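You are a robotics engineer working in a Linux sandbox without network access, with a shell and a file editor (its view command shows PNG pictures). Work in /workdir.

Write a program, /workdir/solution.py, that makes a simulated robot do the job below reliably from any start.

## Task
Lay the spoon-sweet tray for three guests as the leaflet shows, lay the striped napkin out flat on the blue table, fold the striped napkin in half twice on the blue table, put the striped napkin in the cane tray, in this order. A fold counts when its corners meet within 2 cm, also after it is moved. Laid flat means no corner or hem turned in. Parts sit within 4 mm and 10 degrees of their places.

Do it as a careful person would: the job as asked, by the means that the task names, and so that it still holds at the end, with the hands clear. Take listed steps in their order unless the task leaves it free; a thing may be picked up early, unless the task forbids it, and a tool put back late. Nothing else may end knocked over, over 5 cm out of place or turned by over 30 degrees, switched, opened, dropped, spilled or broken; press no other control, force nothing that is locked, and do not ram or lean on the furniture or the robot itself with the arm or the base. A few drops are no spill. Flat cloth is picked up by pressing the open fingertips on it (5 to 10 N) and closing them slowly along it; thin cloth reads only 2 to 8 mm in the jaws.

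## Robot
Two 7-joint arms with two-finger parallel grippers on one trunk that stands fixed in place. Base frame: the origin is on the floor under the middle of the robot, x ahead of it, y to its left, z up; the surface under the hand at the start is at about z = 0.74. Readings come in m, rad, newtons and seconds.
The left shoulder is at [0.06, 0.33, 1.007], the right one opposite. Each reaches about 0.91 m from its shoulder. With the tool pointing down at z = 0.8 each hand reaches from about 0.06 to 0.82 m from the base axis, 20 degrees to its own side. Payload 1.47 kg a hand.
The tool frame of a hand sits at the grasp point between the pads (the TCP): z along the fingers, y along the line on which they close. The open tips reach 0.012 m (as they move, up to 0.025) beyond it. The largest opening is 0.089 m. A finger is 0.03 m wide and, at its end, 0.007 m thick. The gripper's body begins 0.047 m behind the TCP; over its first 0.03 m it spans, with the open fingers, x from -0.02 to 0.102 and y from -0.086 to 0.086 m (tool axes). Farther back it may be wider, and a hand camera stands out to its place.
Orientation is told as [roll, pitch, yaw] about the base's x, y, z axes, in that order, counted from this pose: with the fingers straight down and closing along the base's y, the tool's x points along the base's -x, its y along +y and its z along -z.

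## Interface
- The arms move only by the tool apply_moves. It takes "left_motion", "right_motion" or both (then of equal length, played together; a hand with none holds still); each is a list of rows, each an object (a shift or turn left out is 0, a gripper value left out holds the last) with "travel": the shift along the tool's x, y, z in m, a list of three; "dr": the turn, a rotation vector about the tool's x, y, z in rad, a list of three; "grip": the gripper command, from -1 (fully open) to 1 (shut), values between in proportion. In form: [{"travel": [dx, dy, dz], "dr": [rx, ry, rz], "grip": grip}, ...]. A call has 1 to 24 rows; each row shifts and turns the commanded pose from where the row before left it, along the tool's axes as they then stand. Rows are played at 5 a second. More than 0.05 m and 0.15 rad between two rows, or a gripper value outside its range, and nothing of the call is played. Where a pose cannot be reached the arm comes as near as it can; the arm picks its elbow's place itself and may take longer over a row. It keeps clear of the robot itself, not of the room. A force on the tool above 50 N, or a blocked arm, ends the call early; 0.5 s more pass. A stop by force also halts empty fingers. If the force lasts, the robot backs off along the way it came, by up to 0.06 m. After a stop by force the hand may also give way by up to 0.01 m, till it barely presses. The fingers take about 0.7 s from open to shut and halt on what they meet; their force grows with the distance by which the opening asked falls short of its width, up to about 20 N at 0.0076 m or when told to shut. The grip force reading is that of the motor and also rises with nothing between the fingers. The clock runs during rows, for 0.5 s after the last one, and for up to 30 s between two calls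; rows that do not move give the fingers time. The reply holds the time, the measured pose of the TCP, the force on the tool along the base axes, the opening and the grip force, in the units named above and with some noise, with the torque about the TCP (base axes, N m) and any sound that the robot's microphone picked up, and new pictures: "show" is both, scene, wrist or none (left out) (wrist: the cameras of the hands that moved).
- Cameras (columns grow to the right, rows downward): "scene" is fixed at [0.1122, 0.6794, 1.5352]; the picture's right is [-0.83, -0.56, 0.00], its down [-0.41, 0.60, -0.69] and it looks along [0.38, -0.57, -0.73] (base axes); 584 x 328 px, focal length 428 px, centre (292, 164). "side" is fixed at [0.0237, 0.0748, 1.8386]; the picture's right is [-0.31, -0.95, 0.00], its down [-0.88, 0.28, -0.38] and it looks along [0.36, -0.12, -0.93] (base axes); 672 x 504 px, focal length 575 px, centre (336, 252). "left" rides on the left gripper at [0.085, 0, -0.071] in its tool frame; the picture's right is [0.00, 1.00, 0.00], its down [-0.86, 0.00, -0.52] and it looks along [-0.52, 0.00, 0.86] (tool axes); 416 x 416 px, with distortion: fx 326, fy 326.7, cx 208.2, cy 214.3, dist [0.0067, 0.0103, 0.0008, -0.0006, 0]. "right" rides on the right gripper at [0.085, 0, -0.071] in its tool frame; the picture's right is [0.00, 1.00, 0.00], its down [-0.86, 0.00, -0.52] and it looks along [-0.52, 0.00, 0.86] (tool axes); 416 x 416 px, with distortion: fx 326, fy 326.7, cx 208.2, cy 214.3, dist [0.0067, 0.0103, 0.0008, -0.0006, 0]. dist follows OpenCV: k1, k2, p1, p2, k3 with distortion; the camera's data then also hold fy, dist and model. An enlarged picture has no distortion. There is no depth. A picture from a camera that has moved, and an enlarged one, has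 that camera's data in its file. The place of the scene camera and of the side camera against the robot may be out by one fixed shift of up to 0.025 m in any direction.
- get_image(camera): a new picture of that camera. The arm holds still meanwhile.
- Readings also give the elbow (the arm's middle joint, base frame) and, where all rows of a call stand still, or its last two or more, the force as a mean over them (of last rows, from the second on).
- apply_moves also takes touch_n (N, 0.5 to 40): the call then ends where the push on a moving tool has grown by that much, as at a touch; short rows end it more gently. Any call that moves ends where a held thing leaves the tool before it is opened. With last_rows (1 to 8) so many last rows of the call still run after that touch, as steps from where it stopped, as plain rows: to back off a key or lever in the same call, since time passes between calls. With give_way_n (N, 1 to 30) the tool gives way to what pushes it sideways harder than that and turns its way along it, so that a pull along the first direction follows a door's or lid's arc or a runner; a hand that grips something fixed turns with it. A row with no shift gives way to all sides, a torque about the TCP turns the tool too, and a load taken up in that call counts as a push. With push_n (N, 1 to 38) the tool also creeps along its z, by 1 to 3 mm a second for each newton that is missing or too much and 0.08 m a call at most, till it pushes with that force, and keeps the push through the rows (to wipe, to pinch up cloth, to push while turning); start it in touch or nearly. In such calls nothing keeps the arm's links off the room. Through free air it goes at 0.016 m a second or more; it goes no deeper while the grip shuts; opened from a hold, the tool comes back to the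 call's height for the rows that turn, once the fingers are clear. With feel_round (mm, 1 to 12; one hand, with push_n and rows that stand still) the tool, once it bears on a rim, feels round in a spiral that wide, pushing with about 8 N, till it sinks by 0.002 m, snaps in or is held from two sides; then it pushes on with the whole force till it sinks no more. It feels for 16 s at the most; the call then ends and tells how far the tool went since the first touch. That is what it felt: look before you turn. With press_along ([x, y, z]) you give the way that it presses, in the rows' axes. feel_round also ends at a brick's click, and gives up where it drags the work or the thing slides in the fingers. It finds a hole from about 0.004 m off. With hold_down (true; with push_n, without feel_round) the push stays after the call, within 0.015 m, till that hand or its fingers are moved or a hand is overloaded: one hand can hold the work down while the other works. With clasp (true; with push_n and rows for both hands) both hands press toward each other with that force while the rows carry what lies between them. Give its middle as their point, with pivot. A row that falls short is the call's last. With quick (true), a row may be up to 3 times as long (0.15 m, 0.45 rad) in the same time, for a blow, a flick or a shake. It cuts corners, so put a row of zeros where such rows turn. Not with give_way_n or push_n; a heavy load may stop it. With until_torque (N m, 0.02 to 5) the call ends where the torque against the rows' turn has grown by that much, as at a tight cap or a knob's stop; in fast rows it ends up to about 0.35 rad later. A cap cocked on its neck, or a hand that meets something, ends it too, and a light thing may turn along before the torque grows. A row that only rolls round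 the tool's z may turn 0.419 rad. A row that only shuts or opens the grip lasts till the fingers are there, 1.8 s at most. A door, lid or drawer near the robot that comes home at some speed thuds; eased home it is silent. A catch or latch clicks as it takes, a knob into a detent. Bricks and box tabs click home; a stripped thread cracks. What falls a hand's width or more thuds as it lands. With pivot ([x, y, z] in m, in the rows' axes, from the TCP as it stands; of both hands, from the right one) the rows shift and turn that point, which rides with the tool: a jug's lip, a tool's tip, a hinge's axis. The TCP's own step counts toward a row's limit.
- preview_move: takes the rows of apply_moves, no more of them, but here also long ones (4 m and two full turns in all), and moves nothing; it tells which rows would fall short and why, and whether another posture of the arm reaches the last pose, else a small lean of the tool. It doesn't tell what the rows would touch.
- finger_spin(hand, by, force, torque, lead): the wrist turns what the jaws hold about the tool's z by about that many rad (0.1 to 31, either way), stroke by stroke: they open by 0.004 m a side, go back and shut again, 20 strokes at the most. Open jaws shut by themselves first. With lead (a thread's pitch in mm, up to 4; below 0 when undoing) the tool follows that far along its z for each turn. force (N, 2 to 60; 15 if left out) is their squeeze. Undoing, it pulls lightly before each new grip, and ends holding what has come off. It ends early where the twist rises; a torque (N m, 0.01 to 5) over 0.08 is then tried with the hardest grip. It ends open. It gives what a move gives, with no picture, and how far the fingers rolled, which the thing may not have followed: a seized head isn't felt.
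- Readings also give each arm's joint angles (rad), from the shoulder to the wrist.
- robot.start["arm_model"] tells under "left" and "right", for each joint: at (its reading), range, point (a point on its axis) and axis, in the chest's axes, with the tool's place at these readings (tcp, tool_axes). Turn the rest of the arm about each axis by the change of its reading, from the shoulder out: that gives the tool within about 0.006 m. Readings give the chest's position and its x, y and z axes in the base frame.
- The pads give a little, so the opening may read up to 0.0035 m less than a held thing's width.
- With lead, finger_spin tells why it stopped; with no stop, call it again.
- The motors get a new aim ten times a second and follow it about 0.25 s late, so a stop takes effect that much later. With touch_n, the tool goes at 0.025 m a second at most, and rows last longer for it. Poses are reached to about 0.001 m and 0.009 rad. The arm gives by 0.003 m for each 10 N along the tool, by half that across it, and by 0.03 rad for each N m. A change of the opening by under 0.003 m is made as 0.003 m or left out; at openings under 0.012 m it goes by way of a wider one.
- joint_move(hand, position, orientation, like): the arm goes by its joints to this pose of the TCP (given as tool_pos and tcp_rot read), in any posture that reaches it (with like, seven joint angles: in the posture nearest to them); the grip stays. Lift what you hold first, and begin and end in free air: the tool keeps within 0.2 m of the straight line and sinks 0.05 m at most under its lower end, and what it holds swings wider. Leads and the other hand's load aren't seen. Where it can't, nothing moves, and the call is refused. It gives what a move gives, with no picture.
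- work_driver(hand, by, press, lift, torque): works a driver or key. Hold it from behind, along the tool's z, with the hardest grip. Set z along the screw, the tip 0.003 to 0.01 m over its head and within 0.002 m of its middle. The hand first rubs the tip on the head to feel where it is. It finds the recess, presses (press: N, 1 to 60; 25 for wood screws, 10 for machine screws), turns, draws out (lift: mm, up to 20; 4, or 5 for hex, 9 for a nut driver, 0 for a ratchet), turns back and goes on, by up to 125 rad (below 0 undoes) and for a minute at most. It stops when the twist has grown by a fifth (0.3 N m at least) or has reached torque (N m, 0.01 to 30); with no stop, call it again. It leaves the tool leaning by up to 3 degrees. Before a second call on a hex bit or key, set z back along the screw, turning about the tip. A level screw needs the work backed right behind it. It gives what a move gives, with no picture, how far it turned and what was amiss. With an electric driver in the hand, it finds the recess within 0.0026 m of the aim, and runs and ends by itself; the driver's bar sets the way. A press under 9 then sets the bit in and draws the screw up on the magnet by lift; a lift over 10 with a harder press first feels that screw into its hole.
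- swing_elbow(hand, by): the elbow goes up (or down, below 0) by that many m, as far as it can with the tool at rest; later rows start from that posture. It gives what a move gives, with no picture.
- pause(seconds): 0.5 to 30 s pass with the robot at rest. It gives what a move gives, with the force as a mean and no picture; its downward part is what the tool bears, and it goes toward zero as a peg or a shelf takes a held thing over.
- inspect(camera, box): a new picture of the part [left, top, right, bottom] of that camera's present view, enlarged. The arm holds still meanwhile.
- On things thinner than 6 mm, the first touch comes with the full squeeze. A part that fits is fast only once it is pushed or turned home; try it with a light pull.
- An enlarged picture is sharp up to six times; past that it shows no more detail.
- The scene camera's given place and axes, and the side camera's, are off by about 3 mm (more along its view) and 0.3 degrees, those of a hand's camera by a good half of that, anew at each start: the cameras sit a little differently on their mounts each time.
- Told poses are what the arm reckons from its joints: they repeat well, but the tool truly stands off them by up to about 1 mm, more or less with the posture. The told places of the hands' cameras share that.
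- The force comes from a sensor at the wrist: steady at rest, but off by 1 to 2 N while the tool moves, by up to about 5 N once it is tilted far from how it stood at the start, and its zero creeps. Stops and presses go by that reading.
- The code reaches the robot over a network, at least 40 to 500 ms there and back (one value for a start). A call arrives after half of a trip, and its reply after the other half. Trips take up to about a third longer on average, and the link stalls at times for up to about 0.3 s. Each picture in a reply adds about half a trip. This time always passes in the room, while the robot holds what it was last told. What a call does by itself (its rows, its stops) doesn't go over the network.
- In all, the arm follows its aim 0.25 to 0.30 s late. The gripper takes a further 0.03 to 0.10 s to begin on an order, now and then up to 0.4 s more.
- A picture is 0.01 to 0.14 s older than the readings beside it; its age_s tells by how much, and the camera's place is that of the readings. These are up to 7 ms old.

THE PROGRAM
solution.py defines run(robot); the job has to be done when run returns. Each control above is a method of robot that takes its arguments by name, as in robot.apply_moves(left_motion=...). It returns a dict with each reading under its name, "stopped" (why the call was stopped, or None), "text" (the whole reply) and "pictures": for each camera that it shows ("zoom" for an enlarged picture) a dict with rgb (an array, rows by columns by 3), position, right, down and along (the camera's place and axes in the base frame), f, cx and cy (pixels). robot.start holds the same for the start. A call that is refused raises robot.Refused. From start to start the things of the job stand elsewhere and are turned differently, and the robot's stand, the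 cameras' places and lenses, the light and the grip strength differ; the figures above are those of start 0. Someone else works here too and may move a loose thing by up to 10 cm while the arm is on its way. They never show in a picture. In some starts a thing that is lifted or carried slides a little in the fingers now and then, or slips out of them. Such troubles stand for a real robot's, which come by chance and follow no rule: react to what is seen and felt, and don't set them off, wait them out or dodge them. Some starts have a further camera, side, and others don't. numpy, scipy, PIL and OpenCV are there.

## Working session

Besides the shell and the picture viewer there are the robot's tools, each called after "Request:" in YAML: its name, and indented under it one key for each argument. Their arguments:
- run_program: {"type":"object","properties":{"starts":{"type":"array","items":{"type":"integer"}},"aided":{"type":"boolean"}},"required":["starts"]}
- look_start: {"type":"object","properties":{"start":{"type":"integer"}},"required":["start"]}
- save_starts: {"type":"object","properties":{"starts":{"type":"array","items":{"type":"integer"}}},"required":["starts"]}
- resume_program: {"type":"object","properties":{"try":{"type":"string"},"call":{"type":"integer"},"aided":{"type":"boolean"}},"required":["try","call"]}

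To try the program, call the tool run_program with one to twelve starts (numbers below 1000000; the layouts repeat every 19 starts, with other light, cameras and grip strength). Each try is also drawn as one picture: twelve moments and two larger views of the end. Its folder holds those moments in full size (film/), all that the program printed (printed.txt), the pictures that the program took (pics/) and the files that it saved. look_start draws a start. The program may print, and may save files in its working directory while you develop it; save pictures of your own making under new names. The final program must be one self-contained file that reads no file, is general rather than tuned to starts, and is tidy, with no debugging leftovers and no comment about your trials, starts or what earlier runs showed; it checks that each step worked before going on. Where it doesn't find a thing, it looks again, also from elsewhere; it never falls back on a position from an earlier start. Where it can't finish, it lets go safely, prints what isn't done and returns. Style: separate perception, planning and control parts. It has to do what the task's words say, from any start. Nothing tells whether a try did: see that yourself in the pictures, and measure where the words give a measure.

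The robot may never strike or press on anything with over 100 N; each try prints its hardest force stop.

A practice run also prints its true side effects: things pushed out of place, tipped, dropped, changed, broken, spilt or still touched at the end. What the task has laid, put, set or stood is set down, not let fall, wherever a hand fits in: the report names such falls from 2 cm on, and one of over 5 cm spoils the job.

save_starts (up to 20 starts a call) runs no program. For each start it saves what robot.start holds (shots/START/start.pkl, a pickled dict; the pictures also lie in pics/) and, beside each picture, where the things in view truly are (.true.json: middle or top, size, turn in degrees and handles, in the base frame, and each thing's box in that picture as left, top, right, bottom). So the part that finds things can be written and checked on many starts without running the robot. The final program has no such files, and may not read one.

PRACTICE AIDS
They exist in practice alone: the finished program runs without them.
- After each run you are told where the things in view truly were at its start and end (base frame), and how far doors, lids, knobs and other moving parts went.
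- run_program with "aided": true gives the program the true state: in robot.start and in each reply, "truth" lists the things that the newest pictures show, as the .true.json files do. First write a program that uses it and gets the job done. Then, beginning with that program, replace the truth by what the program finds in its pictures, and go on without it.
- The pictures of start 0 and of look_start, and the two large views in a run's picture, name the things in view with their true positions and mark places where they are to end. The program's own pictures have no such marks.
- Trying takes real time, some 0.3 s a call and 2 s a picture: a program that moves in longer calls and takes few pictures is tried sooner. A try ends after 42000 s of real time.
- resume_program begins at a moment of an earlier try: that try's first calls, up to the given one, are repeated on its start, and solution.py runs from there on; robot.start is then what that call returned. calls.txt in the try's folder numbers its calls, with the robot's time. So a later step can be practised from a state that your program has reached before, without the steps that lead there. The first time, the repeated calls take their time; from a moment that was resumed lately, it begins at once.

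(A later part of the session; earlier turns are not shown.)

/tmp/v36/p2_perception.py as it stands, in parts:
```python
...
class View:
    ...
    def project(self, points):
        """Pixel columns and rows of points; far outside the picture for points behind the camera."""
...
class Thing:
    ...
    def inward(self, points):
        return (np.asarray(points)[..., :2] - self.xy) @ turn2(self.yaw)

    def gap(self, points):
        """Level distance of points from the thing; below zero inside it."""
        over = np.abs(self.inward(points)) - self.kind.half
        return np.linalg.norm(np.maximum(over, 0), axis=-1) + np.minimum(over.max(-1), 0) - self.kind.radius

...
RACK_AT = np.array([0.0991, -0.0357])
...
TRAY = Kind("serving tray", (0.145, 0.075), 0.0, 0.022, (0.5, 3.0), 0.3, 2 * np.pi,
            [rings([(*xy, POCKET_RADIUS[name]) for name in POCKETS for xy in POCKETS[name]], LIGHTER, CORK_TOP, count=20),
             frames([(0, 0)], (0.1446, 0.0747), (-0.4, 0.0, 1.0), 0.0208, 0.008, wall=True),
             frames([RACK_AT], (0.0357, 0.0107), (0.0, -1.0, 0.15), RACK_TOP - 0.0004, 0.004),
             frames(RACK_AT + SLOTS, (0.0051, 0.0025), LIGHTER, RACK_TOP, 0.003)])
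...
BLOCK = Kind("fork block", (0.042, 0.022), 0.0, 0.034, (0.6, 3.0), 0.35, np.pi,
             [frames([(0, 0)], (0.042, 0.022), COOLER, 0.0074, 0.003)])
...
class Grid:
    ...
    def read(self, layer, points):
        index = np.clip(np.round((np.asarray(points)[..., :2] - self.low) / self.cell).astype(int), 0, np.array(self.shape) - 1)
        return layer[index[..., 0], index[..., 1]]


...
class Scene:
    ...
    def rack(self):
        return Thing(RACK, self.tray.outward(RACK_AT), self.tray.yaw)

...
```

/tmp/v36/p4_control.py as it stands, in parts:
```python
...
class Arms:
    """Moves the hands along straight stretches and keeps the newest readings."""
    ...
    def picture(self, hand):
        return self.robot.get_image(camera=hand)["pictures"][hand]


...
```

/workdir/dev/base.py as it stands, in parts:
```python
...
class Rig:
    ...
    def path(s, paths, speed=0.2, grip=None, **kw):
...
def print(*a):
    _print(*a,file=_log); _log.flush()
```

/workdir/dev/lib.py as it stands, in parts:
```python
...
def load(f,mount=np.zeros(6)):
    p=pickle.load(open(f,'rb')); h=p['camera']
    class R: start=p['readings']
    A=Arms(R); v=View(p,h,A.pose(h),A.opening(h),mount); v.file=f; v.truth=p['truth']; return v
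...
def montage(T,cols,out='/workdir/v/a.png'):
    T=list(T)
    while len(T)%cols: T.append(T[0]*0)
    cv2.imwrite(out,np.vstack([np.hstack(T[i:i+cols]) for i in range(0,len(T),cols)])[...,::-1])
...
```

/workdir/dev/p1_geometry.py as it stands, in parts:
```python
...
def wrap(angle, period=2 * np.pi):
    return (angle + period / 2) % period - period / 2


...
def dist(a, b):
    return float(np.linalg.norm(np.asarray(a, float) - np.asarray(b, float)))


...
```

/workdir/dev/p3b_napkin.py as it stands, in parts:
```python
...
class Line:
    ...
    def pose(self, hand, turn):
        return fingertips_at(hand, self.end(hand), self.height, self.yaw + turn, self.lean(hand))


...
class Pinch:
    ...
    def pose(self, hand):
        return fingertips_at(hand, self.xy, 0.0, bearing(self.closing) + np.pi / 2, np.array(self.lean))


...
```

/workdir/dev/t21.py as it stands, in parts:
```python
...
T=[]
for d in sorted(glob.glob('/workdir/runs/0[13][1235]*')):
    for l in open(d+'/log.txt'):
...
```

```bash
cd /workdir/dev; sed -i "s#runs/0\[13\]\[1235\]\*#runs/0[1345][12345]*#" t21.py; OMP_NUM_THREADS=1 timeout 550 python3 t21.py 2>&1 | cut -c1-260; for d in ../runs/0{31,32,33,34,45,54}_*; do echo -n "$(basename $d):$(grep -c '^DOWN' $d/log.txt)/$(grep -c 'slipped' $d/log.txt) "; done
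```

```text
125 dish # 169 178 h 0.0469 moved 0.014 {'name': 'sweet dish', 'centre': [0.494, 0.037, 0.77], 'size': [0.058, 0.058, 0.032], 'yaw': 126.0, 'tilt': 26, 'foot_top_z': [0.74, 0.799]}
141 glass # 102 113 h 0.1227 moved 0.060 {'name': 'guest glass', 'centre': [0.542, 0.369, 0.761], 'size': [0.048, 0.046, 0.075], 'yaw': -173.0, 'tilt': 88, 'foot_top_z': [0.73, 0.793]}
163 jar # 46 54 h 0.0995 moved 0.001 {'name': 'fig sweet jar', 'centre': [0.336, 0.07, 0.774], 'size': [0.049, 0.049, 0.068], 'yaw': -103.0, 'tilt': 0, 'foot_top_z': [0.74, 0.808]}
165 glass # 98 103 h 0.1652 moved 0.068 {'name': 'guest glass', 'centre': [0.414, 0.275, 0.761], 'size': [0.048, 0.046, 0.075], 'yaw': -49.0, 'tilt': 88, 'foot_top_z': [0.73, 0.793]}
165 glass # 343 354 h 0.1648 moved 0.057 {'name': 'guest glass', 'centre': [0.611, 0.281, 0.761], 'size': [0.048, 0.046, 0.075], 'yaw': 26.0, 'tilt': 88, 'foot_top_z': [0.73, 0.793]}
166 glass # 74 102 h 0.1152 moved 0.006 {'name': 'guest glass', 'centre': [0.339, 0.262, 0.778], 'size': [0.048, 0.046, 0.075], 'yaw': 161.0, 'tilt': 0, 'foot_top_z': [0.74, 0.815]}
167 jar # 67 78 h 0.0997 moved 0.053 {'name': 'fig sweet jar', 'centre': [0.641, 0.256, 0.764], 'size': [0.049, 0.049, 0.068], 'yaw': 21.0, 'tilt': 91, 'foot_top_z': [0.733, 0.796]}
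168 glass # 69 81 h 0.1451 moved 0.128 {'name': 'guest glass', 'centre': [0.549, 0.27, 0.777], 'size': [0.048, 0.046, 0.075], 'yaw': 178.0, 'tilt': 87, 'foot_top_z': [0.745, 0.809]}
170 fork # 290 311 h 0.2394 moved 0.070 {'name': 'sweet fork', 'centre': [0.493, 0.035, 0.745], 'size': [0.011, 0.011, 0.104], 'yaw': -88.0, 'tilt': 89, 'foot_top_z': [0.739, 0.751]}
180 glass # 114 132 h 0.1148 moved 0.045 {'name': 'guest glass', 'centre': [0.475, 0.458, 0.776], 'size': [0.048, 0.046, 0.075], 'yaw': -155.0, 'tilt': 60, 'foot_top_z': [0.733, 0.818]}
203 glass # 85 117 h 0.1154 moved 0.081 {'name': 'guest glass', 'centre': [0.404, 0.39, 0.762], 'size': [0.048, 0.046, 0.075], 'yaw': -162.0, 'tilt': 87, 'foot_top_z': [0.727, 0.797]}
240 dish # 947 956 h 0.0934 moved 0.007 {'name': 'sweet dish', 'centre': [0.54, 0.162, 0.768], 'size': [0.058, 0.058, 0.032], 'yaw': -152.0, 'tilt': 15, 'foot_top_z': [0.742, 0.793]}
031_start160:20/0 031_start161:18/0 031_start162:32/0 031_start163:16/1 031_start164:17/0 031_start165:25/2 031_start166:13/1 031_start167:0/1 031_start168:5/1 031_start169:10/0 031_start170:24/1 031_start171:25/0 032_start172:16/0 032_start173:11/0 032_start174:43/0 032_start175:22/0 032_start176:13/0 032_start177:26/0 032_start178:37/0 032_start179:29/0 032_start180:5/1 032_start181:43/0 032_start182:6/0 032_start183:17/0 033_start184:39/0 033_start185:19/0 033_start186:17/0 033_start187:15/0 033_start188:18/0 033_start189:15/0 033_start190:57/0 033_start191:15/0 033_start192:33/0 033_start193:11/0 033_start194:31/0 033_start201:29/0 034_start195:11/0 034_start196:19/0 034_start197:45/0 034_start198:22/0 034_start199:104/0 034_start200:51/0 034_start202:16/0 034_start203:3/1 034_start204:14/0 034_start205:56/0 034_start206:16/0 034_start207:16/0 045_start232:12/0 045_start233:12/0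 045_start234:29/0 045_start237:18/0 045_start239:21/0 045_start240:142/1 045_start241:41/0 045_start243:16/0 045_start246:44/0 045_start247:18/0 045_start248:17/0 045_start250:44/0 054_start251:11/0 054_start252:14/0 054_start253:17/0 054_start254:39/0 054_start255:15/0 054_start256:16/0 054_start257:14/0 054_start258:21/0 054_start259:20/0 054_start260:32/0 054_start261:12/0 054_start262:54/0 
```

View /workdir/v/a.png

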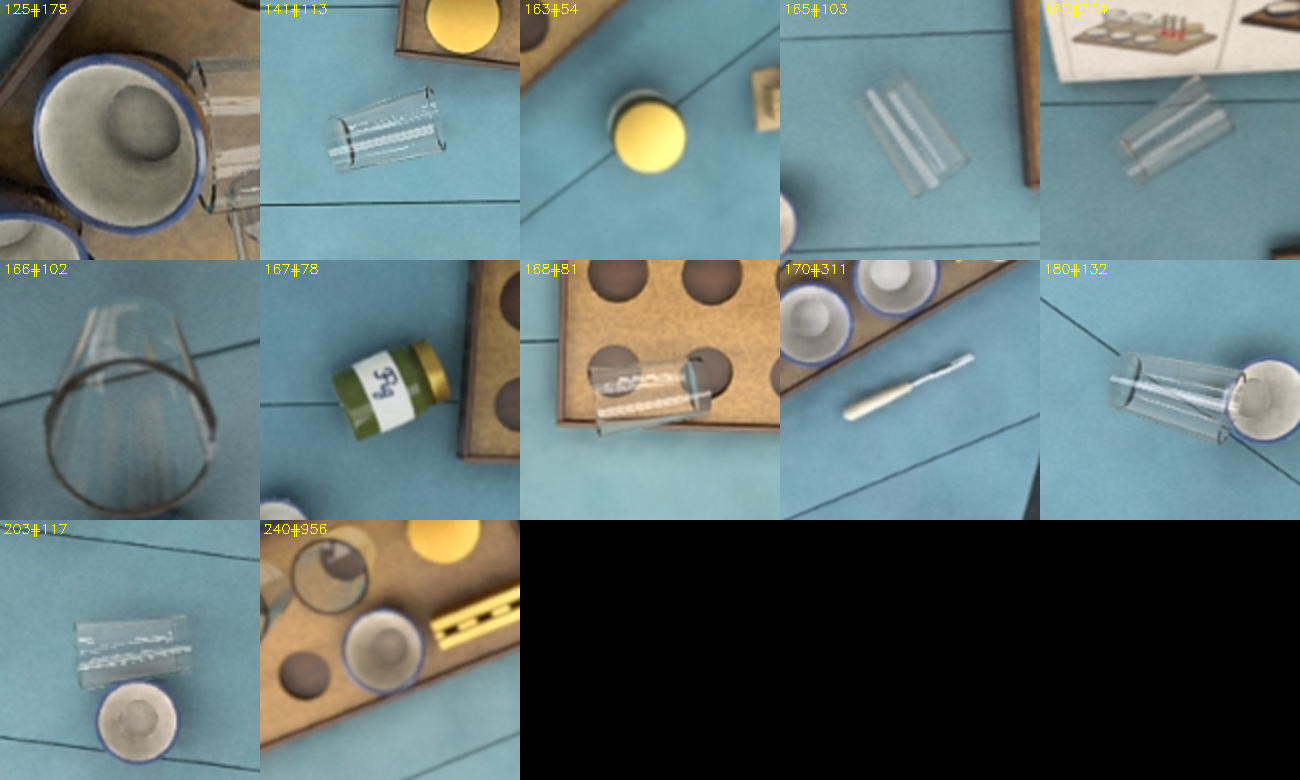

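```bash
cd /workdir/runs; for s in 031_start165 031_start167 031_start170 034_start203; do echo == $s; n=$(grep -n "held thing left" $s/log.txt | head -1 | cut -d: -f1); sed -n "$((n-7)),$((n+2))p" $s/log.txt | cut -c1-230; done; cat 031_start165/report.txt 2>/dev/null | head; ls 031_start165 | grep -v pk
```

```text
== 031_start165
  #91 t190/224 pick<seat_part<persist L P(0.4734 0.3513 h0.0701 y3.23 l-0.00,0.00) F[-0.1,0.0,0.3] w0.0640 g0
  #92 t191/225 settle<pick<seat_part L P(0.4734 0.3513 h0.0703 y3.23 l-0.00,0.00) F[-0.3,0.0,0.1] w0.0640 g0
  #93 t192/226 settle<pick<seat_part L P(0.4723 0.3502 h0.0704 y3.23 l-0.00,0.00) F[-0.2,-0.1,0.0] w0.0640 g0
  #94 t193/226 settle<pick<seat_part L P(0.4723 0.3513 h0.0692 y3.23 l-0.00,0.00) F[-0.3,-0.3,0.1] w0.0640 g0
  #95 t194/227 settle<pick<seat_part L P(0.4732 0.3513 h0.0703 y3.23 l-0.00,0.00) F[0.0,-0.2,0.1] w0.0640 g0
  #96 t201/232 set_opening<pick<seat_part L P(0.4733 0.3512 h0.0705 y3.23 l-0.00,0.00) F[-0.2,-0.7,0.3] w0.0473 g20
  #97 t203/234 put<seat_part<persist L P(0.4730 0.3504 h0.1142 y3.23 l-0.00,0.00) F[-0.5,-0.3,-0.7] w0.0473 g20
  #98 t205/236 travel<aim<put L P(0.4800 0.2597 h0.1652 y2.85 l0.00,0.01) F[-0.9,-0.2,0.0] w0.0385 g0 stopped in row 6 (left hand): the held thing left the tool; the commanded p
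  #99 t206/237 rest<check_hold<aim L P(0.4800 0.2596 h0.1653 y2.85 l0.00,0.01) F[-0.7,-0.1,0.2] w0.0396 g0 R P(0.2529 -0.6201 h0.3621 y2.20 l-0.01,-0.00) F[0.0,0.1,0.1] w0.0563 g0
  #100 t208/239 survey<check_hold<aim L P(0.4796 0.2597 h0.3601 y2.86 l0.00,0.01) F[-0.4,0.0,0.1] w0.0396 g0 R P(0.2527 -0.6199 h0.3599 y2.20 l-0.01,-0.00) F[0.0,-0.1,-0.1] w0.0563 g0
== 031_start167
  #62 t121/171 travel<hover_over<pick L P(0.6168 0.3053 h0.1500 y2.53 l0.17,-0.11) F[-0.2,0.3,-0.1] w0.0648 g0
  #63 pic left look<hover_over<pick
   refresh jar [0.6203 0.3051] [0.0017 0.0001] 0.0 1.0
   refresh dish [0.541  0.3367] [0.0012 0.0005] 0.0 1.0
  #64 t122/173 pick<seat_part<persist L P(0.6202 0.3044 h0.0957 y2.53 l0.17,-0.11) F[-0.2,0.1,0.3] w0.0648 g0
  #65 t125/174 pick<seat_part<persist L P(0.6203 0.3050 h0.0547 y2.53 l0.17,-0.12) F[0.1,0.0,0.4] w0.0648 g0
  #66 t127/175 set_opening<pick<seat_part L P(0.6203 0.3055 h0.0544 y2.53 l0.16,-0.12) F[0.6,-0.3,0.3] w0.0484 g24
  #67 t128/176 put<seat_part<persist L P(0.6201 0.3052 h0.0997 y2.53 l0.16,-0.12) F[0.0,0.4,0.1] w0.0400 g0 stopped in row 3 (left hand): the held thing left the tool; the commanded p
  #68 t129/177 rest<check_hold<put L P(0.6200 0.3051 h0.0997 y2.53 l0.16,-0.12) F[0.0,0.2,0.3] w0.0400 g0 R P(0.2524 -0.6204 h0.3589 y2.21 l-0.00,0.01) F[0.2,-0.3,0.3] w0.0888 g0
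  #69 t132/178 survey<check_hold<put L P(0.6208 0.3046 h0.3586 y2.53 l0.16,-0.12) F[-0.1,0.0,0.1] w0.0400 g0 R P(0.2523 -0.6204 h0.3595 y2.21 l-0.00,0.01) F[-0.2,-0.3,0.0] w0.0888 g0
== 031_start170
  #283 t408/461 pick<stand_fork<persist L P(0.3289 0.0241 h0.1048 y1.67 l0.00,0.00) F[0.0,0.4,0.0] w0.0305 g0
  #284 t409/461 settle<pick<stand_fork L P(0.3300 0.0240 h0.1050 y1.67 l0.00,0.00) F[0.2,0.3,0.1] w0.0305 g0
  #285 t410/462 settle<pick<stand_fork L P(0.3299 0.0240 h0.1049 y1.67 l0.00,0.00) F[0.1,0.4,0.1] w0.0305 g0
  #286 t410/462 settle<pick<stand_fork L P(0.3289 0.0239 h0.1048 y1.67 l0.00,0.00) F[0.2,0.4,-0.1] w0.0305 g0
  #287 t411/463 settle<pick<stand_fork L P(0.3291 0.0240 h0.1049 y1.67 l0.00,0.00) F[0.3,0.4,-0.1] w0.0305 g0
  #288 t413/464 set_opening<pick<stand_fork L P(0.3294 0.0241 h0.1047 y1.67 l0.00,0.00) F[0.2,0.5,0.3] w0.0105 g28
  #289 t414/465 put<stand_fork<persist L P(0.3292 0.0237 h0.1502 y1.67 l0.00,0.00) F[0.3,0.1,-0.1] w0.0105 g28
  #290 t416/467 travel<aim<put L P(0.5062 -0.0336 h0.2394 y1.68 l-0.01,0.00) F[0.6,0.2,-0.3] w0.0000 g23 heard: thud stopped in row 8 (left hand): the held thing left the tool; the commanded p
  #291 t417/468 rest<check_hold<aim L P(0.5057 -0.0342 h0.2390 y1.68 l-0.00,0.00) F[0.3,0.4,0.0] w0.0000 g23 R P(0.2490 -0.6202 h0.3613 y2.20 l-0.00,-0.00) F[0.1,0.3,0.6] w0.0887 g0
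  #292 t419/469 put_back<check_hold<aim L P(0.5060 -0.0336 h0.2792 y1.68 l-0.00,0.00) F[0.4,0.5,-0.4] w0.0000 g23
== 034_start203
   refresh glass [0.4732 0.3486] [-0.0007  0.0011] 0.0 0.875
   refresh dish [0.3563 0.3792] [0.0003 0.0001] 0.0 1.0
  #80 t161/284 pick<seat_part<persist L P(0.4741 0.3490 h0.1035 y3.15 l-0.00,0.00) F[-0.2,-0.3,0.1] w0.0635 g0
  #81 t163/286 pick<seat_part<persist L P(0.4724 0.3484 h0.0700 y3.14 l-0.00,0.00) F[0.2,-0.1,0.0] w0.0635 g0
  #82 t164/287 settle<pick<seat_part L P(0.4736 0.3484 h0.0701 y3.14 l-0.00,0.00) F[0.1,-0.3,0.2] w0.0635 g0
  #83 t165/288 settle<pick<seat_part L P(0.4735 0.3484 h0.0700 y3.14 l-0.00,0.00) F[0.0,-0.2,0.2] w0.0635 g0
  #84 t167/290 set_opening<pick<seat_part L P(0.4735 0.3483 h0.0701 y3.14 l-0.00,-0.00) F[0.1,0.0,0.8] w0.0472 g24
  #85 t169/293 put<seat_part<persist L P(0.4736 0.3480 h0.1154 y3.14 l-0.00,-0.00) F[0.1,-0.3,0.6] w0.0383 g0 stopped in row 3 (left hand): the held thing left the tool; the commanded p
  #86 t170/295 rest<check_hold<put L P(0.4736 0.3480 h0.1154 y3.14 l-0.00,-0.00) F[-0.2,-0.3,0.6] w0.0383 g0 R P(0.2518 -0.6204 h0.3617 y2.21 l-0.00,-0.00) F[0.6,0.4,0.2] w0.0887 g0
  #87 t172/297 survey<check_hold<put L P(0.4738 0.3484 h0.3600 y3.14 l0.00,-0.00) F[0.1,-0.2,-0.3] w0.0383 g0 R P(0.2519 -0.6203 h0.3600 y2.21 l-0.00,-0.00) F[0.7,0.1,0.3] w0.0887 g0
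calls.txt
film
film.png
log.txt
pics
printed.txt
solution.py
```

```bash
cd /workdir/dev; cat > t62.py <<'EOF'
# fork yaw in the block and in the rack (truth), per start
import sys,re; sys.path.insert(0,'/workdir/dev')
from lib import *
for d in sorted(glob.glob('/workdir/runs/'+sys.argv[1])):
    F=sorted(glob.glob(d+'/c*.pkl'),key=lambda f:int(re.findall(r'c(\d+)',f)[-1])); blk={}; rack={}; tray=block=None
    for f in F:
        p=pickle.load(open(f,'rb')); T=p['truth'] or []
        for t in T:
            if t['name']=='serving tray': tray=t
            if t['name']=='fork block': block=t
        for t in T:
            if t['name']=='sweet fork' and tray and block:
                c=np.array(t['centre']); tr=Thing(TRAY,np.array(tray['centre'][:2]),np.radians(tray['yaw'])); b=Thing(BLOCK,np.array(block['centre'][:2]),np.radians(block['yaw']))
                if b.gap(c)<0 and c[2]<0.803: blk[round(b.inward(c)[0]/0.024)]=(round(wrap(t['yaw']-block['yaw'],180)),t['tilt'])
                elif tr.gap(c)<0 and c[2]<0.812: rack[round((tr.inward(c)-RACK_AT)[0]/0.024)]=(round(wrap(t['yaw']-tray['yaw'],180)),t['tilt'],np.round((tr.inward(c)-RACK_AT)[1]*1000))
    L=open(d+'/log.txt').read()
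    print(d[-3:],'block',[blk.get(k) for k in (-1,0,1)],'rack',[rack.get(k) for k in (-1,0,1)],'probes',[int(x) for x in re.findall(r'DOWN fork (\d+).*\n(?:  #.*\n)*RACKED',L)])
EOF
OMP_NUM_THREADS=1 timeout 550 python3 t62.py '0[45][45]_start2[3456]*' | sed 's/np.float64//g'
```

```text
232 block [(0, 3), (0, 3), (0, 3)] rack [(0, 0, (-1.0)), (0, 6, (4.0)), (0, 8, (3.0))] probes [0, 1, 0]
233 block [(0, 3), (0, 3), (0, 3)] rack [(0, 4, (-4.0)), (-1, 0, (-2.0)), (-1, 0, (-1.0))] probes [1, 0, 0]
234 block [(0, 3), (0, 3), (0, 3)] rack [(0, 0, (0.0)), (0, 0, (1.0)), (0, 3, (-2.0))] probes [5, 0, 0]
237 block [(0, 3), (0, 3), (0, 3)] rack [(0, 0, (-0.0)), (0, 6, (3.0)), (0, 0, (-0.0))] probes [0, 4, 0]
239 block [(0, 3), (0, 3), (0, 3)] rack [(0, 1, (-1.0)), (0, 0, (-2.0)), (-1, 0, (-1.0))] probes [2, 5, 0]
240 block [(0, 3), (0, 3), (0, 3)] rack [None, None, None] probes []
241 block [(0, 3), (0, 3), (0, 3)] rack [(0, 6, (-4.0)), (0, 3, (2.0)), (-1, 0, (1.0))] probes [1, 0, 0]
243 block [(0, 3), (0, 3), (0, 3)] rack [(0, 0, (-1.0)), (0, 0, (0.0)), (0, 0, (-0.0))] probes [2, 0, 0]
246 block [(0, 3), (5, 0), (0, 3)] rack [(-1, 0, (0.0)), (-1, 7, (-4.0)), None] probes [2, 0, 0]
247 block [(0, 3), (0, 3), (0, 3)] rack [(0, 2, (3.0)), (0, 0, (0.0)), (0, 0, (0.0))] probes [5, 0, 0]
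248 block [(0, 3), (0, 3), (0, 3)] rack [(0, 6, (4.0)), (-1, 0, (-2.0)), (0, 6, (-4.0))] probes [0, 4, 0]
250 block [(0, 3), (0, 3), (0, 3)] rack [(0, 0, (0.0)), (0, 0, (0.0)), (0, 0, (-0.0))] probes [1, 1, 1]
251 block [(0, 3), (0, 3), (0, 3)] rack [(1, 0, (-1.0)), (0, 0, (-0.0)), (0, 1, (-0.0))] probes [0, 0, 0]
252 block [(0, 3), (0, 3), (0, 3)] rack [(0, 0, (0.0)), (0, 0, (0.0)), (0, 0, (0.0))] probes [0, 0, 0]
253 block [(0, 3), (0, 3), (0, 3)] rack [(0, 6, (-5.0)), (0, 1, (0.0)), (0, 6, (3.0))] probes [5, 0, 0]
254 block [(0, 3), (0, 3), (0, 3)] rack [(11, 4, (-0.0)), (-14, 0, (-0.0)), (0, 0, (0.0))] probes [4, 2, 23]
255 block [(0, 3), (0, 3), (0, 3)] rack [(-1, 0, (-0.0)), (0, 0, (-1.0)), (0, 0, (-1.0))] probes [5, 0, 0]
256 block [(0, 3), (0, 3), (0, 3)] rack [(-1, 0, (-0.0)), (9, 0, (1.0)), (0, 0, (1.0))] probes [0, 5, 0]
257 block [(0, 3), (0, 3), (0, 3)] rack [(-1, 0, (-1.0)), (-1, 0, (-1.0)), (0, 0, (-2.0))] probes [2, 2, 0]
258 block [(0, 3), (0, 3), (0, 3)] rack [(0, 1, (-3.0)), (0, 0, (-0.0)), (0, 0, (-2.0))] probes [1, 5, 1]
259 block [(0, 3), (0, 3), (0, 3)] rack [(0, 6, (3.0)), (0, 6, (3.0)), (0, 8, (3.0))] probes [0, 5, 0]
260 block [(1, 8), (0, 8), (1, 7)] rack [None, None, None] probes []
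261 block [(0, 3), (0, 3), (0, 3)] rack [(0, 6, (-4.0)), (1, 0, (1.0)), (0, 6, (2.0))] probes [0, 0, 0]
262 block [(0, 3), (0, 3), (0, 3)] rack [(1, 8, (-4.0)), (0, 4, (1.0)), (0, 4, (1.0))] probes [0, 0, 6]
```

```bash
cd /workdir/dev; cat > t63.py <<'EOF'
# history of the forks (truth at each picture) with the log's notes
import sys,re; sys.path.insert(0,'/workdir/dev')
from lib import *
d='/workdir/runs/'+sys.argv[1]; on=False; last=None
for l in open(d+'/log.txt'):
    on|=l.startswith('PLAN fork')
    if l.startswith('TRAY DONE'): break
    if not on: continue
    m=re.match(r'  #(\d+) pic',l)
    if m:
        p=pickle.load(open(d+'/c%03d.pkl'%int(m[1]),'rb')); T=p['truth'] or []
        s=[(t['centre'],t['yaw'],t['tilt']) for t in T if t['name']=='sweet fork']; tr=[(t['centre'][:2],t['yaw']) for t in T if t['name']=='serving tray']
        print('#',m[1],p['chain'][1],s,tr)
    elif not l.startswith('  #') or 'stopped' in l or 'heard' in l: print(l.rstrip()[:170])
EOF
OMP_NUM_THREADS=1 python3 t63.py 054_start254 | cut -c1-210 | head -70; echo; OMP_NUM_THREADS=1 python3 t63.py 045_start246 | cut -c1-210 | tail -42
```

```text
PLAN fork Transfer(hand='left', tilt=0.0, pick=P(0.3860 0.0248 h0.1049 y1.54 l0.00,0.00), place=P(0.4661 0.1530 h0.1129 y3.21 l-0.00,-0.00), cost=np.float64(0.13346069660
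# 209 hover_over [([0.383, 0.074, 0.8], -92.0, 3), ([0.382, 0.05, 0.8], -92.0, 3), ([0.387, 0.026, 0.8], -92.0, 3)] [([0.59, 0.126], -176.0)]
   refresh fork block [0.3861 0.0493] [-0.0007  0.0005] 0.0056 1.0
# 216 sight_tines [([0.383, 0.074, 0.8], -92.0, 3), ([0.382, 0.05, 0.8], -92.0, 3), ([0.466, -0.084, 0.922], -92.0, 0)] [([0.59, 0.126], -176.0)]
# 218 sight_tines [([0.383, 0.074, 0.8], -92.0, 3), ([0.382, 0.05, 0.8], -92.0, 3), ([0.491, -0.083, 0.921], -92.0, 0)] [([0.59, 0.126], -176.0)]
# 220 sight_tines [([0.383, 0.074, 0.8], -92.0, 3), ([0.382, 0.05, 0.8], -92.0, 3), ([0.44, -0.083, 0.922], -92.0, 0)] [([0.59, 0.126], -176.0)]
TINES [-1.8  -0.48 96.7 ]
# 222 aim [([0.383, 0.074, 0.8], -92.0, 3), ([0.382, 0.05, 0.8], -92.0, 3), ([0.467, 0.152, 0.893], 4.0, 0)] [([0.59, 0.126], -176.0)]
   align [0.4676 0.4469] 1.0
DOWN fork 0 [0. 0.] 0.042
DOWN fork 1 [ 0.  -1.6] 0.0422
DOWN fork 2 [0.  1.6] 0.042
DOWN fork 3 [-1.5  0. ] 0.0421
DOWN fork 4 [1.5 0. ] 0.0159
# 247 stand_fork [([0.383, 0.074, 0.8], -92.0, 3), ([0.382, 0.05, 0.8], -92.0, 3), ([0.464, 0.153, 0.808], 4.0, 1)] [([0.59, 0.126], -176.0)]
RACKED left
PLAN fork Transfer(hand='left', tilt=0.0, pick=P(0.3868 0.0733 h0.1049 y4.68 l-0.00,-0.00), place=P(0.4905 0.1552 h0.1129 y3.21 l-0.00,-0.00), cost=np.float64(0.266369825
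# 249 hover_over [([0.383, 0.074, 0.8], -92.0, 3), ([0.382, 0.05, 0.8], -92.0, 3), ([0.464, 0.153, 0.808], 4.0, 1)] [([0.59, 0.126], -176.0)]
   refresh fork block [0.3866 0.0517] [0.0005 0.0024] 0.0054 1.0
# 255 sight_tines [([0.407, 0.014, 0.922], -92.0, 0), ([0.382, 0.05, 0.8], -92.0, 3), ([0.464, 0.153, 0.808], 4.0, 1)] [([0.59, 0.126], -176.0)]
TINES [-1.      0.48   95.8996]
# 257 aim [([0.49, 0.156, 0.894], 171.0, 1), ([0.382, 0.05, 0.8], -92.0, 3), ([0.464, 0.153, 0.808], 4.0, 1)] [([0.59, 0.126], -176.0)]
   align [-0.3315  0.0451] 1.0
DOWN fork 0 [0. 0.] 0.0413
DOWN fork 1 [ 0.  -1.6] 0.0413
DOWN fork 2 [0.  1.6] 0.0152
# 281 stand_fork [([0.489, 0.155, 0.808], 170.0, 0), ([0.382, 0.05, 0.8], -92.0, 3), ([0.465, 0.153, 0.808], 4.0, 0)] [([0.59, 0.126], -176.0)]
RACKED left
PLAN fork Transfer(hand='left', tilt=0.0, pick=P(0.3866 0.0517 h0.1049 y1.55 l0.00,0.00), place=P(0.5141 0.1569 h0.1129 y3.21 l-0.00,-0.00), cost=np.float64(0.13235414030
# 283 hover_over [([0.489, 0.155, 0.808], 170.0, 0), ([0.382, 0.05, 0.8], -92.0, 3), ([0.465, 0.153, 0.808], 4.0, 0)] [([0.59, 0.126], -176.0)]
   refresh fork block [0.3864 0.0498] [-0.0002 -0.002 ] -0.0084 1.0
# 291 sight_tines [([0.489, 0.155, 0.808], 170.0, 0), ([0.397, 0.17, 0.921], -92.0, 0), ([0.465, 0.153, 0.808], 4.0, 0)] [([0.59, 0.126], -176.0)]
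TINES [-0.8    -0.48   96.0006]
# 293 aim [([0.489, 0.155, 0.808], 170.0, 0), ([0.514, 0.156, 0.894], 19.0, 1), ([0.465, 0.153, 0.808], 4.0, 0)] [([0.59, 0.126], -176.0)]
   align [-0.0825 -0.1111] 0.7566
DOWN fork 0 [0. 0.] 0.0415
DOWN fork 1 [ 0.  -1.6] 0.0415
DOWN fork 2 [0.  1.6] 0.0416
DOWN fork 3 [-1.5  0. ] 0.042
DOWN fork 4 [1.5 0. ] 0.0417
# 321 sight_tines [([0.489, 0.155, 0.808], 170.0, 0), ([0.462, 0.236, 0.922], 19.0, 1), ([0.465, 0.153, 0.808], 4.0, 0)] [([0.59, 0.126], -176.0)]
TINES [ 0.     -0.48   95.2968]
# 323 aim [([0.489, 0.155, 0.808], 170.0, 0), ([0.514, 0.157, 0.893], 19.0, 1), ([0.465, 0.153, 0.808], 4.0, 0)] [([0.59, 0.126], -176.0)]
   align [0.1184 0.151 ] 0.7566
DOWN fork 5 [0. 0.] 0.0418
DOWN fork 6 [ 0.  -1.6] 0.0423
DOWN fork 7 [0.  1.6] 0.0421
DOWN fork 8 [-1.5  0. ] 0.0418
DOWN fork 9 [1.5 0. ] 0.0421
DOWN fork 10 [-1.5 -1.6] 0.042
DOWN fork 11 [-1.5  1.6] 0.0418
DOWN fork 12 [ 1.5 -1.6] 0.0423
DOWN fork 13 [1.5 1.6] 0.042
# 370 sight_tines [([0.489, 0.155, 0.808], 170.0, 0), ([0.472, 0.245, 0.922], 19.0, 2), ([0.465, 0.153, 0.808], 4.0, 0)] [([0.59, 0.126], -176.0)]
TINES [-2.2    -0.4    95.5016]
# 372 aim [([0.489, 0.155, 0.808], 170.0, 0), ([0.514, 0.157, 0.896], 17.0, 2), ([0.465, 0.153, 0.808], 4.0, 0)] [([0.59, 0.126], -176.0)]
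   align [-0.1154  0.2064] 0.7566
DOWN fork 14 [0. 0.] 0.0405
DOWN fork 15 [ 0.  -1.6] 0.0409
DOWN fork 16 [0.  1.6] 0.0415
DOWN fork 17 [-1.5  0. ] 0.0422
DOWN fork 18 [1.5 0. ] 0.0418
DOWN fork 19 [-1.5 -1.6] 0.0421
DOWN fork 20 [-1.5  1.6] 0.0418
DOWN fork 21 [ 1.5 -1.6] 0.0419
DOWN fork 22 [1.5 1.6] 0.042
DOWN fork 23 [-3.  0.] 0.0162
# 422 stand_fork [([0.489, 0.155, 0.808], 170.0, 0), ([0.515, 0.157, 0.808], 15.0, 4), ([0.465, 0.153, 0.808], 4.0, 0)] [([0.59, 0.126], -176.0)]
RACKED left

# 456 survey [([0.584, -0.035, 0.808], 96.0, 0), ([0.325, 0.048, 0.8], -79.0, 0), ([0.582, -0.057, 0.808], -84.0, 7)] [([0.61, 0.044], -83.0)]
# 458 survey [([0.584, -0.035, 0.808], 96.0, 0), ([0.325, 0.048, 0.8], -79.0, 0), ([0.582, -0.057, 0.808], -84.0, 7)] [([0.61, 0.044], -83.0)]
# 460 survey [([0.584, -0.035, 0.808], 96.0, 0), ([0.325, 0.048, 0.8], -79.0, 0), ([0.582, -0.057, 0.808], -84.0, 7)] [([0.61, 0.044], -83.0)]
# 462 survey [([0.584, -0.035, 0.808], 96.0, 0), ([0.325, 0.048, 0.8], -79.0, 0), ([0.582, -0.057, 0.808], -84.0, 7)] [([0.61, 0.044], -83.0)]
# 465 survey [([0.584, -0.035, 0.808], 96.0, 0), ([0.325, 0.048, 0.8], -79.0, 0), ([0.582, -0.057, 0.808], -84.0, 7)] [([0.61, 0.044], -83.0)]
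# 467 survey [([0.584, -0.035, 0.808], 96.0, 0), ([0.325, 0.048, 0.8], -79.0, 0), ([0.582, -0.057, 0.808], -84.0, 7)] [([0.61, 0.044], -83.0)]
# 469 survey [([0.584, -0.035, 0.808], 96.0, 0), ([0.325, 0.048, 0.8], -79.0, 0), ([0.582, -0.057, 0.808], -84.0, 7)] [([0.61, 0.044], -83.0)]
# 471 survey [([0.584, -0.035, 0.808], 96.0, 0), ([0.325, 0.048, 0.8], -79.0, 0), ([0.582, -0.057, 0.808], -84.0, 7)] [([0.61, 0.044], -83.0)]
survey [('serving tray', array([0.6121, 0.0447]), np.float64(4.82), np.float64(0.37)), ('cane tray', array([ 0.5833, -0.5212]), np.float64(0.49), np.float64(0.93)), ('lea
SETBACK it does not go in
PLAN fork Transfer(hand='right', tilt=0.0, pick=P(0.3282 0.0498 h0.1049 y4.82 l0.00,-0.00), place=P(0.5904 -0.0817 h0.1129 y7.97 l-0.00,0.00), cost=np.float64(0.561787841
# 474 calibrate [([0.584, -0.035, 0.808], 96.0, 0), ([0.325, 0.048, 0.8], -79.0, 0), ([0.582, -0.057, 0.808], -84.0, 7)] [([0.61, 0.044], -83.0)]
   refresh serving tray [0.612  0.0349] [-0.0001 -0.0097] -0.0052 0.7253
# 476 calibrate [([0.584, -0.035, 0.808], 96.0, 0), ([0.325, 0.048, 0.8], -79.0, 0), ([0.582, -0.057, 0.808], -84.0, 7)] [([0.61, 0.044], -83.0)]
   refresh serving tray [0.6125 0.0358] [0.0005 0.0008] -0.01 0.4634
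# 478 calibrate [([0.584, -0.035, 0.808], 96.0, 0), ([0.325, 0.048, 0.8], -79.0, 0), ([0.582, -0.057, 0.808], -84.0, 7)] [([0.61, 0.044], -83.0)]
   refresh serving tray [0.6084 0.0434] [-0.0036  0.0085] 0.0139 0.475
# 480 calibrate [([0.584, -0.035, 0.808], 96.0, 0), ([0.325, 0.048, 0.8], -79.0, 0), ([0.582, -0.057, 0.808], -84.0, 7)] [([0.61, 0.044], -83.0)]
   refresh serving tray [0.6145 0.0266] [ 0.0026 -0.0083] 0.0152 0.6
# 482 calibrate [([0.584, -0.035, 0.808], 96.0, 0), ([0.325, 0.048, 0.8], -79.0, 0), ([0.582, -0.057, 0.808], -84.0, 7)] [([0.61, 0.044], -83.0)]
   refresh serving tray [0.6131 0.0222] [-0.0014 -0.0045] -0.0239 0.6406
mount right [  4.2873   1.8343 -19.6045  -0.3567  -3.8924  -1.3004] 0.6237
# 484 hover_over [([0.584, -0.035, 0.808], 96.0, 0), ([0.325, 0.048, 0.8], -79.0, 0), ([0.582, -0.057, 0.808], -84.0, 7)] [([0.61, 0.044], -83.0)]
   refresh fork block [0.3297 0.0591] [0.0015 0.0093] -0.0042 0.6757
PLAN fork Transfer(hand='right', tilt=0.0, pick=P(0.3297 0.0591 h0.1049 y4.81 l0.00,-0.00), place=P(0.5923 -0.1079 h0.1129 y7.97 l-0.00,0.00), cost=np.float64(0.555367876
# 486 hover_over [([0.584, -0.035, 0.808], 96.0, 0), ([0.325, 0.048, 0.8], -79.0, 0), ([0.582, -0.057, 0.808], -84.0, 7)] [([0.61, 0.044], -83.0)]
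   refresh fork block [0.3263 0.0581] [-0.0033 -0.001 ] 0.0092 0.6757
# 493 sight_tines [([0.584, -0.035, 0.808], 96.0, 0), ([0.337, 0.008, 0.923], -79.0, 0), ([0.582, -0.057, 0.808], -84.0, 7)] [([0.61, 0.044], -83.0)]
TINES [-9.2     1.28   97.0995]
# 496 aim [([0.584, -0.035, 0.808], 96.0, 0), ([0.593, -0.107, 0.894], 102.0, 1), ([0.582, -0.057, 0.808], -84.0, 7)] [([0.61, 0.044], -83.0)]
   align [2.5105 3.1914] 0.3289
# 498 aim [([0.584, -0.035, 0.808], 96.0, 0), ([0.594, -0.107, 0.966], 102.0, 1), ([0.582, -0.057, 0.808], -84.0, 7)] [([0.61, 0.044], -83.0)]
   refresh serving tray [0.6099 0.021 ] [-0.003   0.0024] -0.0059 0.75
# 500 aim [([0.584, -0.035, 0.808], 96.0, 0), ([0.593, -0.107, 0.893], 102.0, 0), ([0.582, -0.057, 0.808], -84.0, 7)] [([0.61, 0.044], -83.0)]
   align [ 1.8873 -1.9251] 0.3947
# 502 aim [([0.584, -0.035, 0.808], 96.0, 0), ([0.594, -0.108, 1.034], 102.0, 0), ([0.582, -0.057, 0.808], -84.0, 7)] [([0.61, 0.044], -83.0)]
   refresh serving tray [0.6097 0.0208] [-0.0032  0.0021] -0.0032 0.8033
# 504 aim [([0.584, -0.035, 0.808], 96.0, 0), ([0.592, -0.106, 0.893], 102.0, 0), ([0.582, -0.057, 0.808], -84.0, 7)] [([0.61, 0.044], -83.0)]
   align [2.1481 2.9461] 0.2961
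DOWN fork 0 [0. 0.] 0.0205
# 511 stand_fork [([0.584, -0.035, 0.808], 96.0, 0), ([0.595, -0.175, 0.745], -171.0, 88), ([0.582, -0.057, 0.808], -84.0, 7)] [([0.61, 0.044], -83.0)]
RACKED right
```

```bash
cd /workdir/dev; cat > t64.py <<'EOF'
import sys,re; sys.path.insert(0,'/workdir/dev')
from lib import *
T=[]
for d,n in (('054_start254',216),('054_start254',255),('054_start254',291),('054_start254',321),('054_start254',370)):
    v=load('/workdir/runs/%s/c%03d.pkl'%(d,n)); u=v.project(v.tool.p+v.tool.R@[0,0,0.07])
    o=cv2.getRectSubPix(v.picture['rgb'],(50,80),tuple(map(float,u))); o=cv2.resize(o,None,fx=5,fy=5,interpolation=cv2.INTER_CUBIC); cv2.putText(o,'#%d'%n,(3,13),0,0.45,(255,255,0),1); T.append(o)
for d,n in (('054_start254',209),('054_start254',247),('054_start254',281),('054_start254',283),('054_start254',422)):
    v=load('/workdir/runs/%s/c%03d.pkl'%(d,n)); F=np.array([t['centre'] for t in v.truth if t['name']=='sweet fork']); c=F[np.argmin(np.linalg.norm(F[:,:2]-v.tool.xy,axis=1))]; u=v.project(c)
    o=cv2.getRectSubPix(v.picture['rgb'],(83,133),tuple(map(float,u))); o=cv2.resize(o,(250,400),interpolation=cv2.INTER_CUBIC); cv2.putText(o,'#%d'%n,(3,13),0,0.45,(255,255,0),1); T.append(o)
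montage(T,5)
EOF
OMP_NUM_THREADS=1 python3 t64.py; grep -l "'box': \[" /dev/null; ls /workdir/pics /workdir/v | head -30
```

```text
/workdir/pics:

/workdir/v:
a.png
b.png
cal.pkl
cal0.pkl
o1
o2
side_0.png
side_12.png
side_18.png
side_6.png
```

View /workdir/v/a.png

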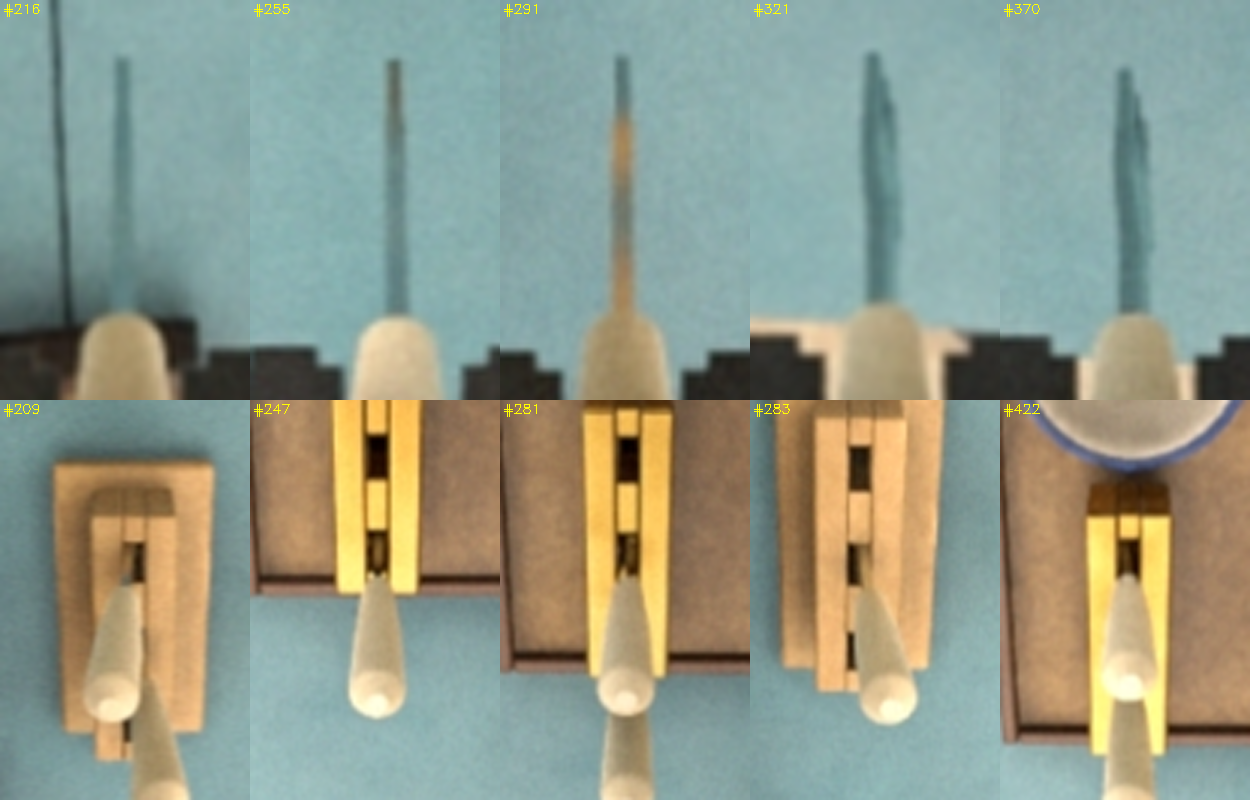

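```bash
cd /workdir/dev; cat > t65.py <<'EOF'
# the held fork in the tool's frame (truth) at each picture: twist about its axis, tilt, place
import sys,re; sys.path.insert(0,'/workdir/dev')
from lib import *
for d in sorted(sum((glob.glob('/workdir/runs/'+a) for a in sys.argv[1:]),[])):
    out=[]; big=False
    for l in open(d+'/log.txt'):
        if l.startswith('TRAY DONE'): break
        if l.startswith('PLAN fork'): out.append('\n     ')
        m=re.match(r'  #(\d+) pic \w+ look<(sight_tines|aim)<(aim|put)',l)
        if not m or not out: continue
        p=pickle.load(open(d+'/c%03d.pkl'%int(m[1]),'rb'))
        class R: start=p['readings']
        P=Arms(R).pose(p['camera']); F=[t for t in p['truth'] or [] if t['name']=='sweet fork' and dist(t['centre'],P.p)<0.06]
        if not F: continue
        t=F[0]; tw=wrap(t['yaw']-np.degrees(P.yaw),180); big|=abs(tw)>4
        out.append('#%s%s y%.0f tw%.0f t%d z%.0f|'%(m[1],m[2][0],np.degrees(P.yaw),tw,t['tilt'],1000*((t['centre']-P.p)@P.R)[2]))
    if big: print(d[-3:],*out[:40])
EOF
OMP_NUM_THREADS=1 timeout 550 python3 t65.py '03[34]_*' '045_*' '054_*' | cut -c1-260
```

```text
186 
      #198s y87 tw1 t0 z45| #201a y268 tw0 t0 z44| 
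      #220s y267 tw-0 t0 z45| #222a y268 tw0 t1 z47| 
      #240s y268 tw-16 t0 z44| #242a y268 tw-15 t0 z44| #265s y268 tw-12 t1 z44| #267a y268 tw-11 t1 z44|
194 
      #232s y90 tw-0 t0 z45| #235a y275 tw-0 t0 z45| #255s y275 tw-0 t0 z45| #257a y276 tw-1 t0 z45| 
      #275s y270 tw-0 t1 z45| #277a y275 tw-13 t0 z44| #290s y276 tw-13 t1 z44| #292a y276 tw-13 t0 z47| #320s y276 tw-9 t1 z42| #322a y275 tw-9 t0 z42| 
      #341s y91 tw-1 t0 z45| #344a y275 tw-0 t0 z45| #360s y275 tw-0 t0 z45| #362a y275 tw-0 t0 z44|
201 
      #194s y59 tw-12 t0 z44| #196a y94 tw-13 t1 z46| #211s y94 tw-11 t0 z44| #213a y94 tw-11 t0 z43| 
      #234s y238 tw1 t0 z45| #236a y94 tw12 t0 z44| #248s y94 tw12 t0 z44| #250a y94 tw12 t0 z44| #276s y94 tw12 t0 z45| #278a y94 tw11 t0 z45| 
      #318s y59 tw-0 t0 z46| #320a y94 tw0 t1 z47| #340s y94 tw-0 t1 z45| #342a y94 tw0 t0 z46|
196 
      #193s y285 tw1 t0 z44| #196a y97 tw11 t0 z43| #220s y97 tw11 t0 z44| #222a y97 tw10 t0 z44| 
      #241s y106 tw-1 t0 z45| #243a y98 tw-1 t0 z45| 
      #262s y106 tw0 t0 z44| #264a y98 tw0 t0 z45|
246 
      #208s y276 tw0 t0 z44| #211a y97 tw0 t0 z45| 
      #238s y96 tw0 t0 z45| #240a y96 tw-0 t0 z47| 
      #271s y276 tw-0 t0 z45| #274a y95 tw-0 t0 z46| #276a y95 tw-0 t0 z45| #278a y95 tw-0 t0 z45| #280a y95 tw-0 t0 z45| #282a y95 tw-0 t0 z46| #310s y96 tw-1 t0 z45| #312a y96 tw-1 t0 z46| #360s y95 tw-0 t0 z45| #362a y95 tw-0 t0 z45| #364a y95 tw-0 t0 z45| 
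      
      #493s y276 tw5 t0 z45| #496a y96 tw6 t1 z44| #498a y97 tw5 t1 z45| #500a y97 tw5 t0 z45| #502a y97 tw5 t0 z45| #504a y97 tw5 t0 z45|
254 
      #216s y88 tw-0 t0 z45| #218s y88 tw-0 t0 z45| #220s y88 tw-0 t0 z45| #222a y184 tw0 t0 z46| 
      #255s y269 tw-1 t0 z44| #257a y184 tw-13 t1 z44| 
      #291s y88 tw-0 t0 z45| #293a y184 tw15 t1 z44| #321s y184 tw15 t1 z44| #323a y184 tw15 t1 z43| #370s y184 tw15 t2 z44| #372a y184 tw13 t2 z42|
256 
      #212s y83 tw-0 t0 z45| #214s y83 tw-0 t0 z45| #216a y83 tw0 t0 z47| 
      #237s y263 tw0 t0 z46| #240a y83 tw0 t0 z45| #269s y83 tw9 t0 z45| #271a y83 tw9 t0 z45| 
      #289s y83 tw-0 t0 z45| #291s y83 tw-0 t0 z45| #293a y83 tw-0 t0 z45|
257 
      #201s y291 tw-8 t0 z44| #203s y291 tw-8 t0 z44| #206a y93 tw-8 t1 z45| #208a y93 tw-8 t1 z45| #210a y101 tw-8 t0 z44| 
      #236s y110 tw-8 t1 z45| #238a y101 tw-8 t1 z45| 
      #267s y111 tw-8 t0 z45| #269s y111 tw-8 t0 z45| #271s y111 tw-8 t0 z45| #273a y101 tw-9 t0 z45|
262 
      #436s y87 tw-0 t0 z44| #438s y87 tw-0 t0 z44| #440s y87 tw-0 t0 z44| #442a y88 tw-0 t0 z44| 
      #462s y267 tw0 t1 z44| #464s y267 tw0 t1 z44| #466s y267 tw0 t1 z45| #468a y268 tw0 t1 z43| 
      #488s y88 tw-1 t1 z33| #490s y88 tw-1 t1 z33| #492s y88 tw-1 t1 z33| #495a y268 tw-14 t1 z33| #532s y268 tw-12 t0 z33| #535s y268 tw-12 t0 z33| #538s y268 tw-12 t0 z33| #540a y268 tw-12 t0 z32| #542a y268 tw-12 t0 z32| #544a y268 tw-12 t0 z33| #547a y268
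```

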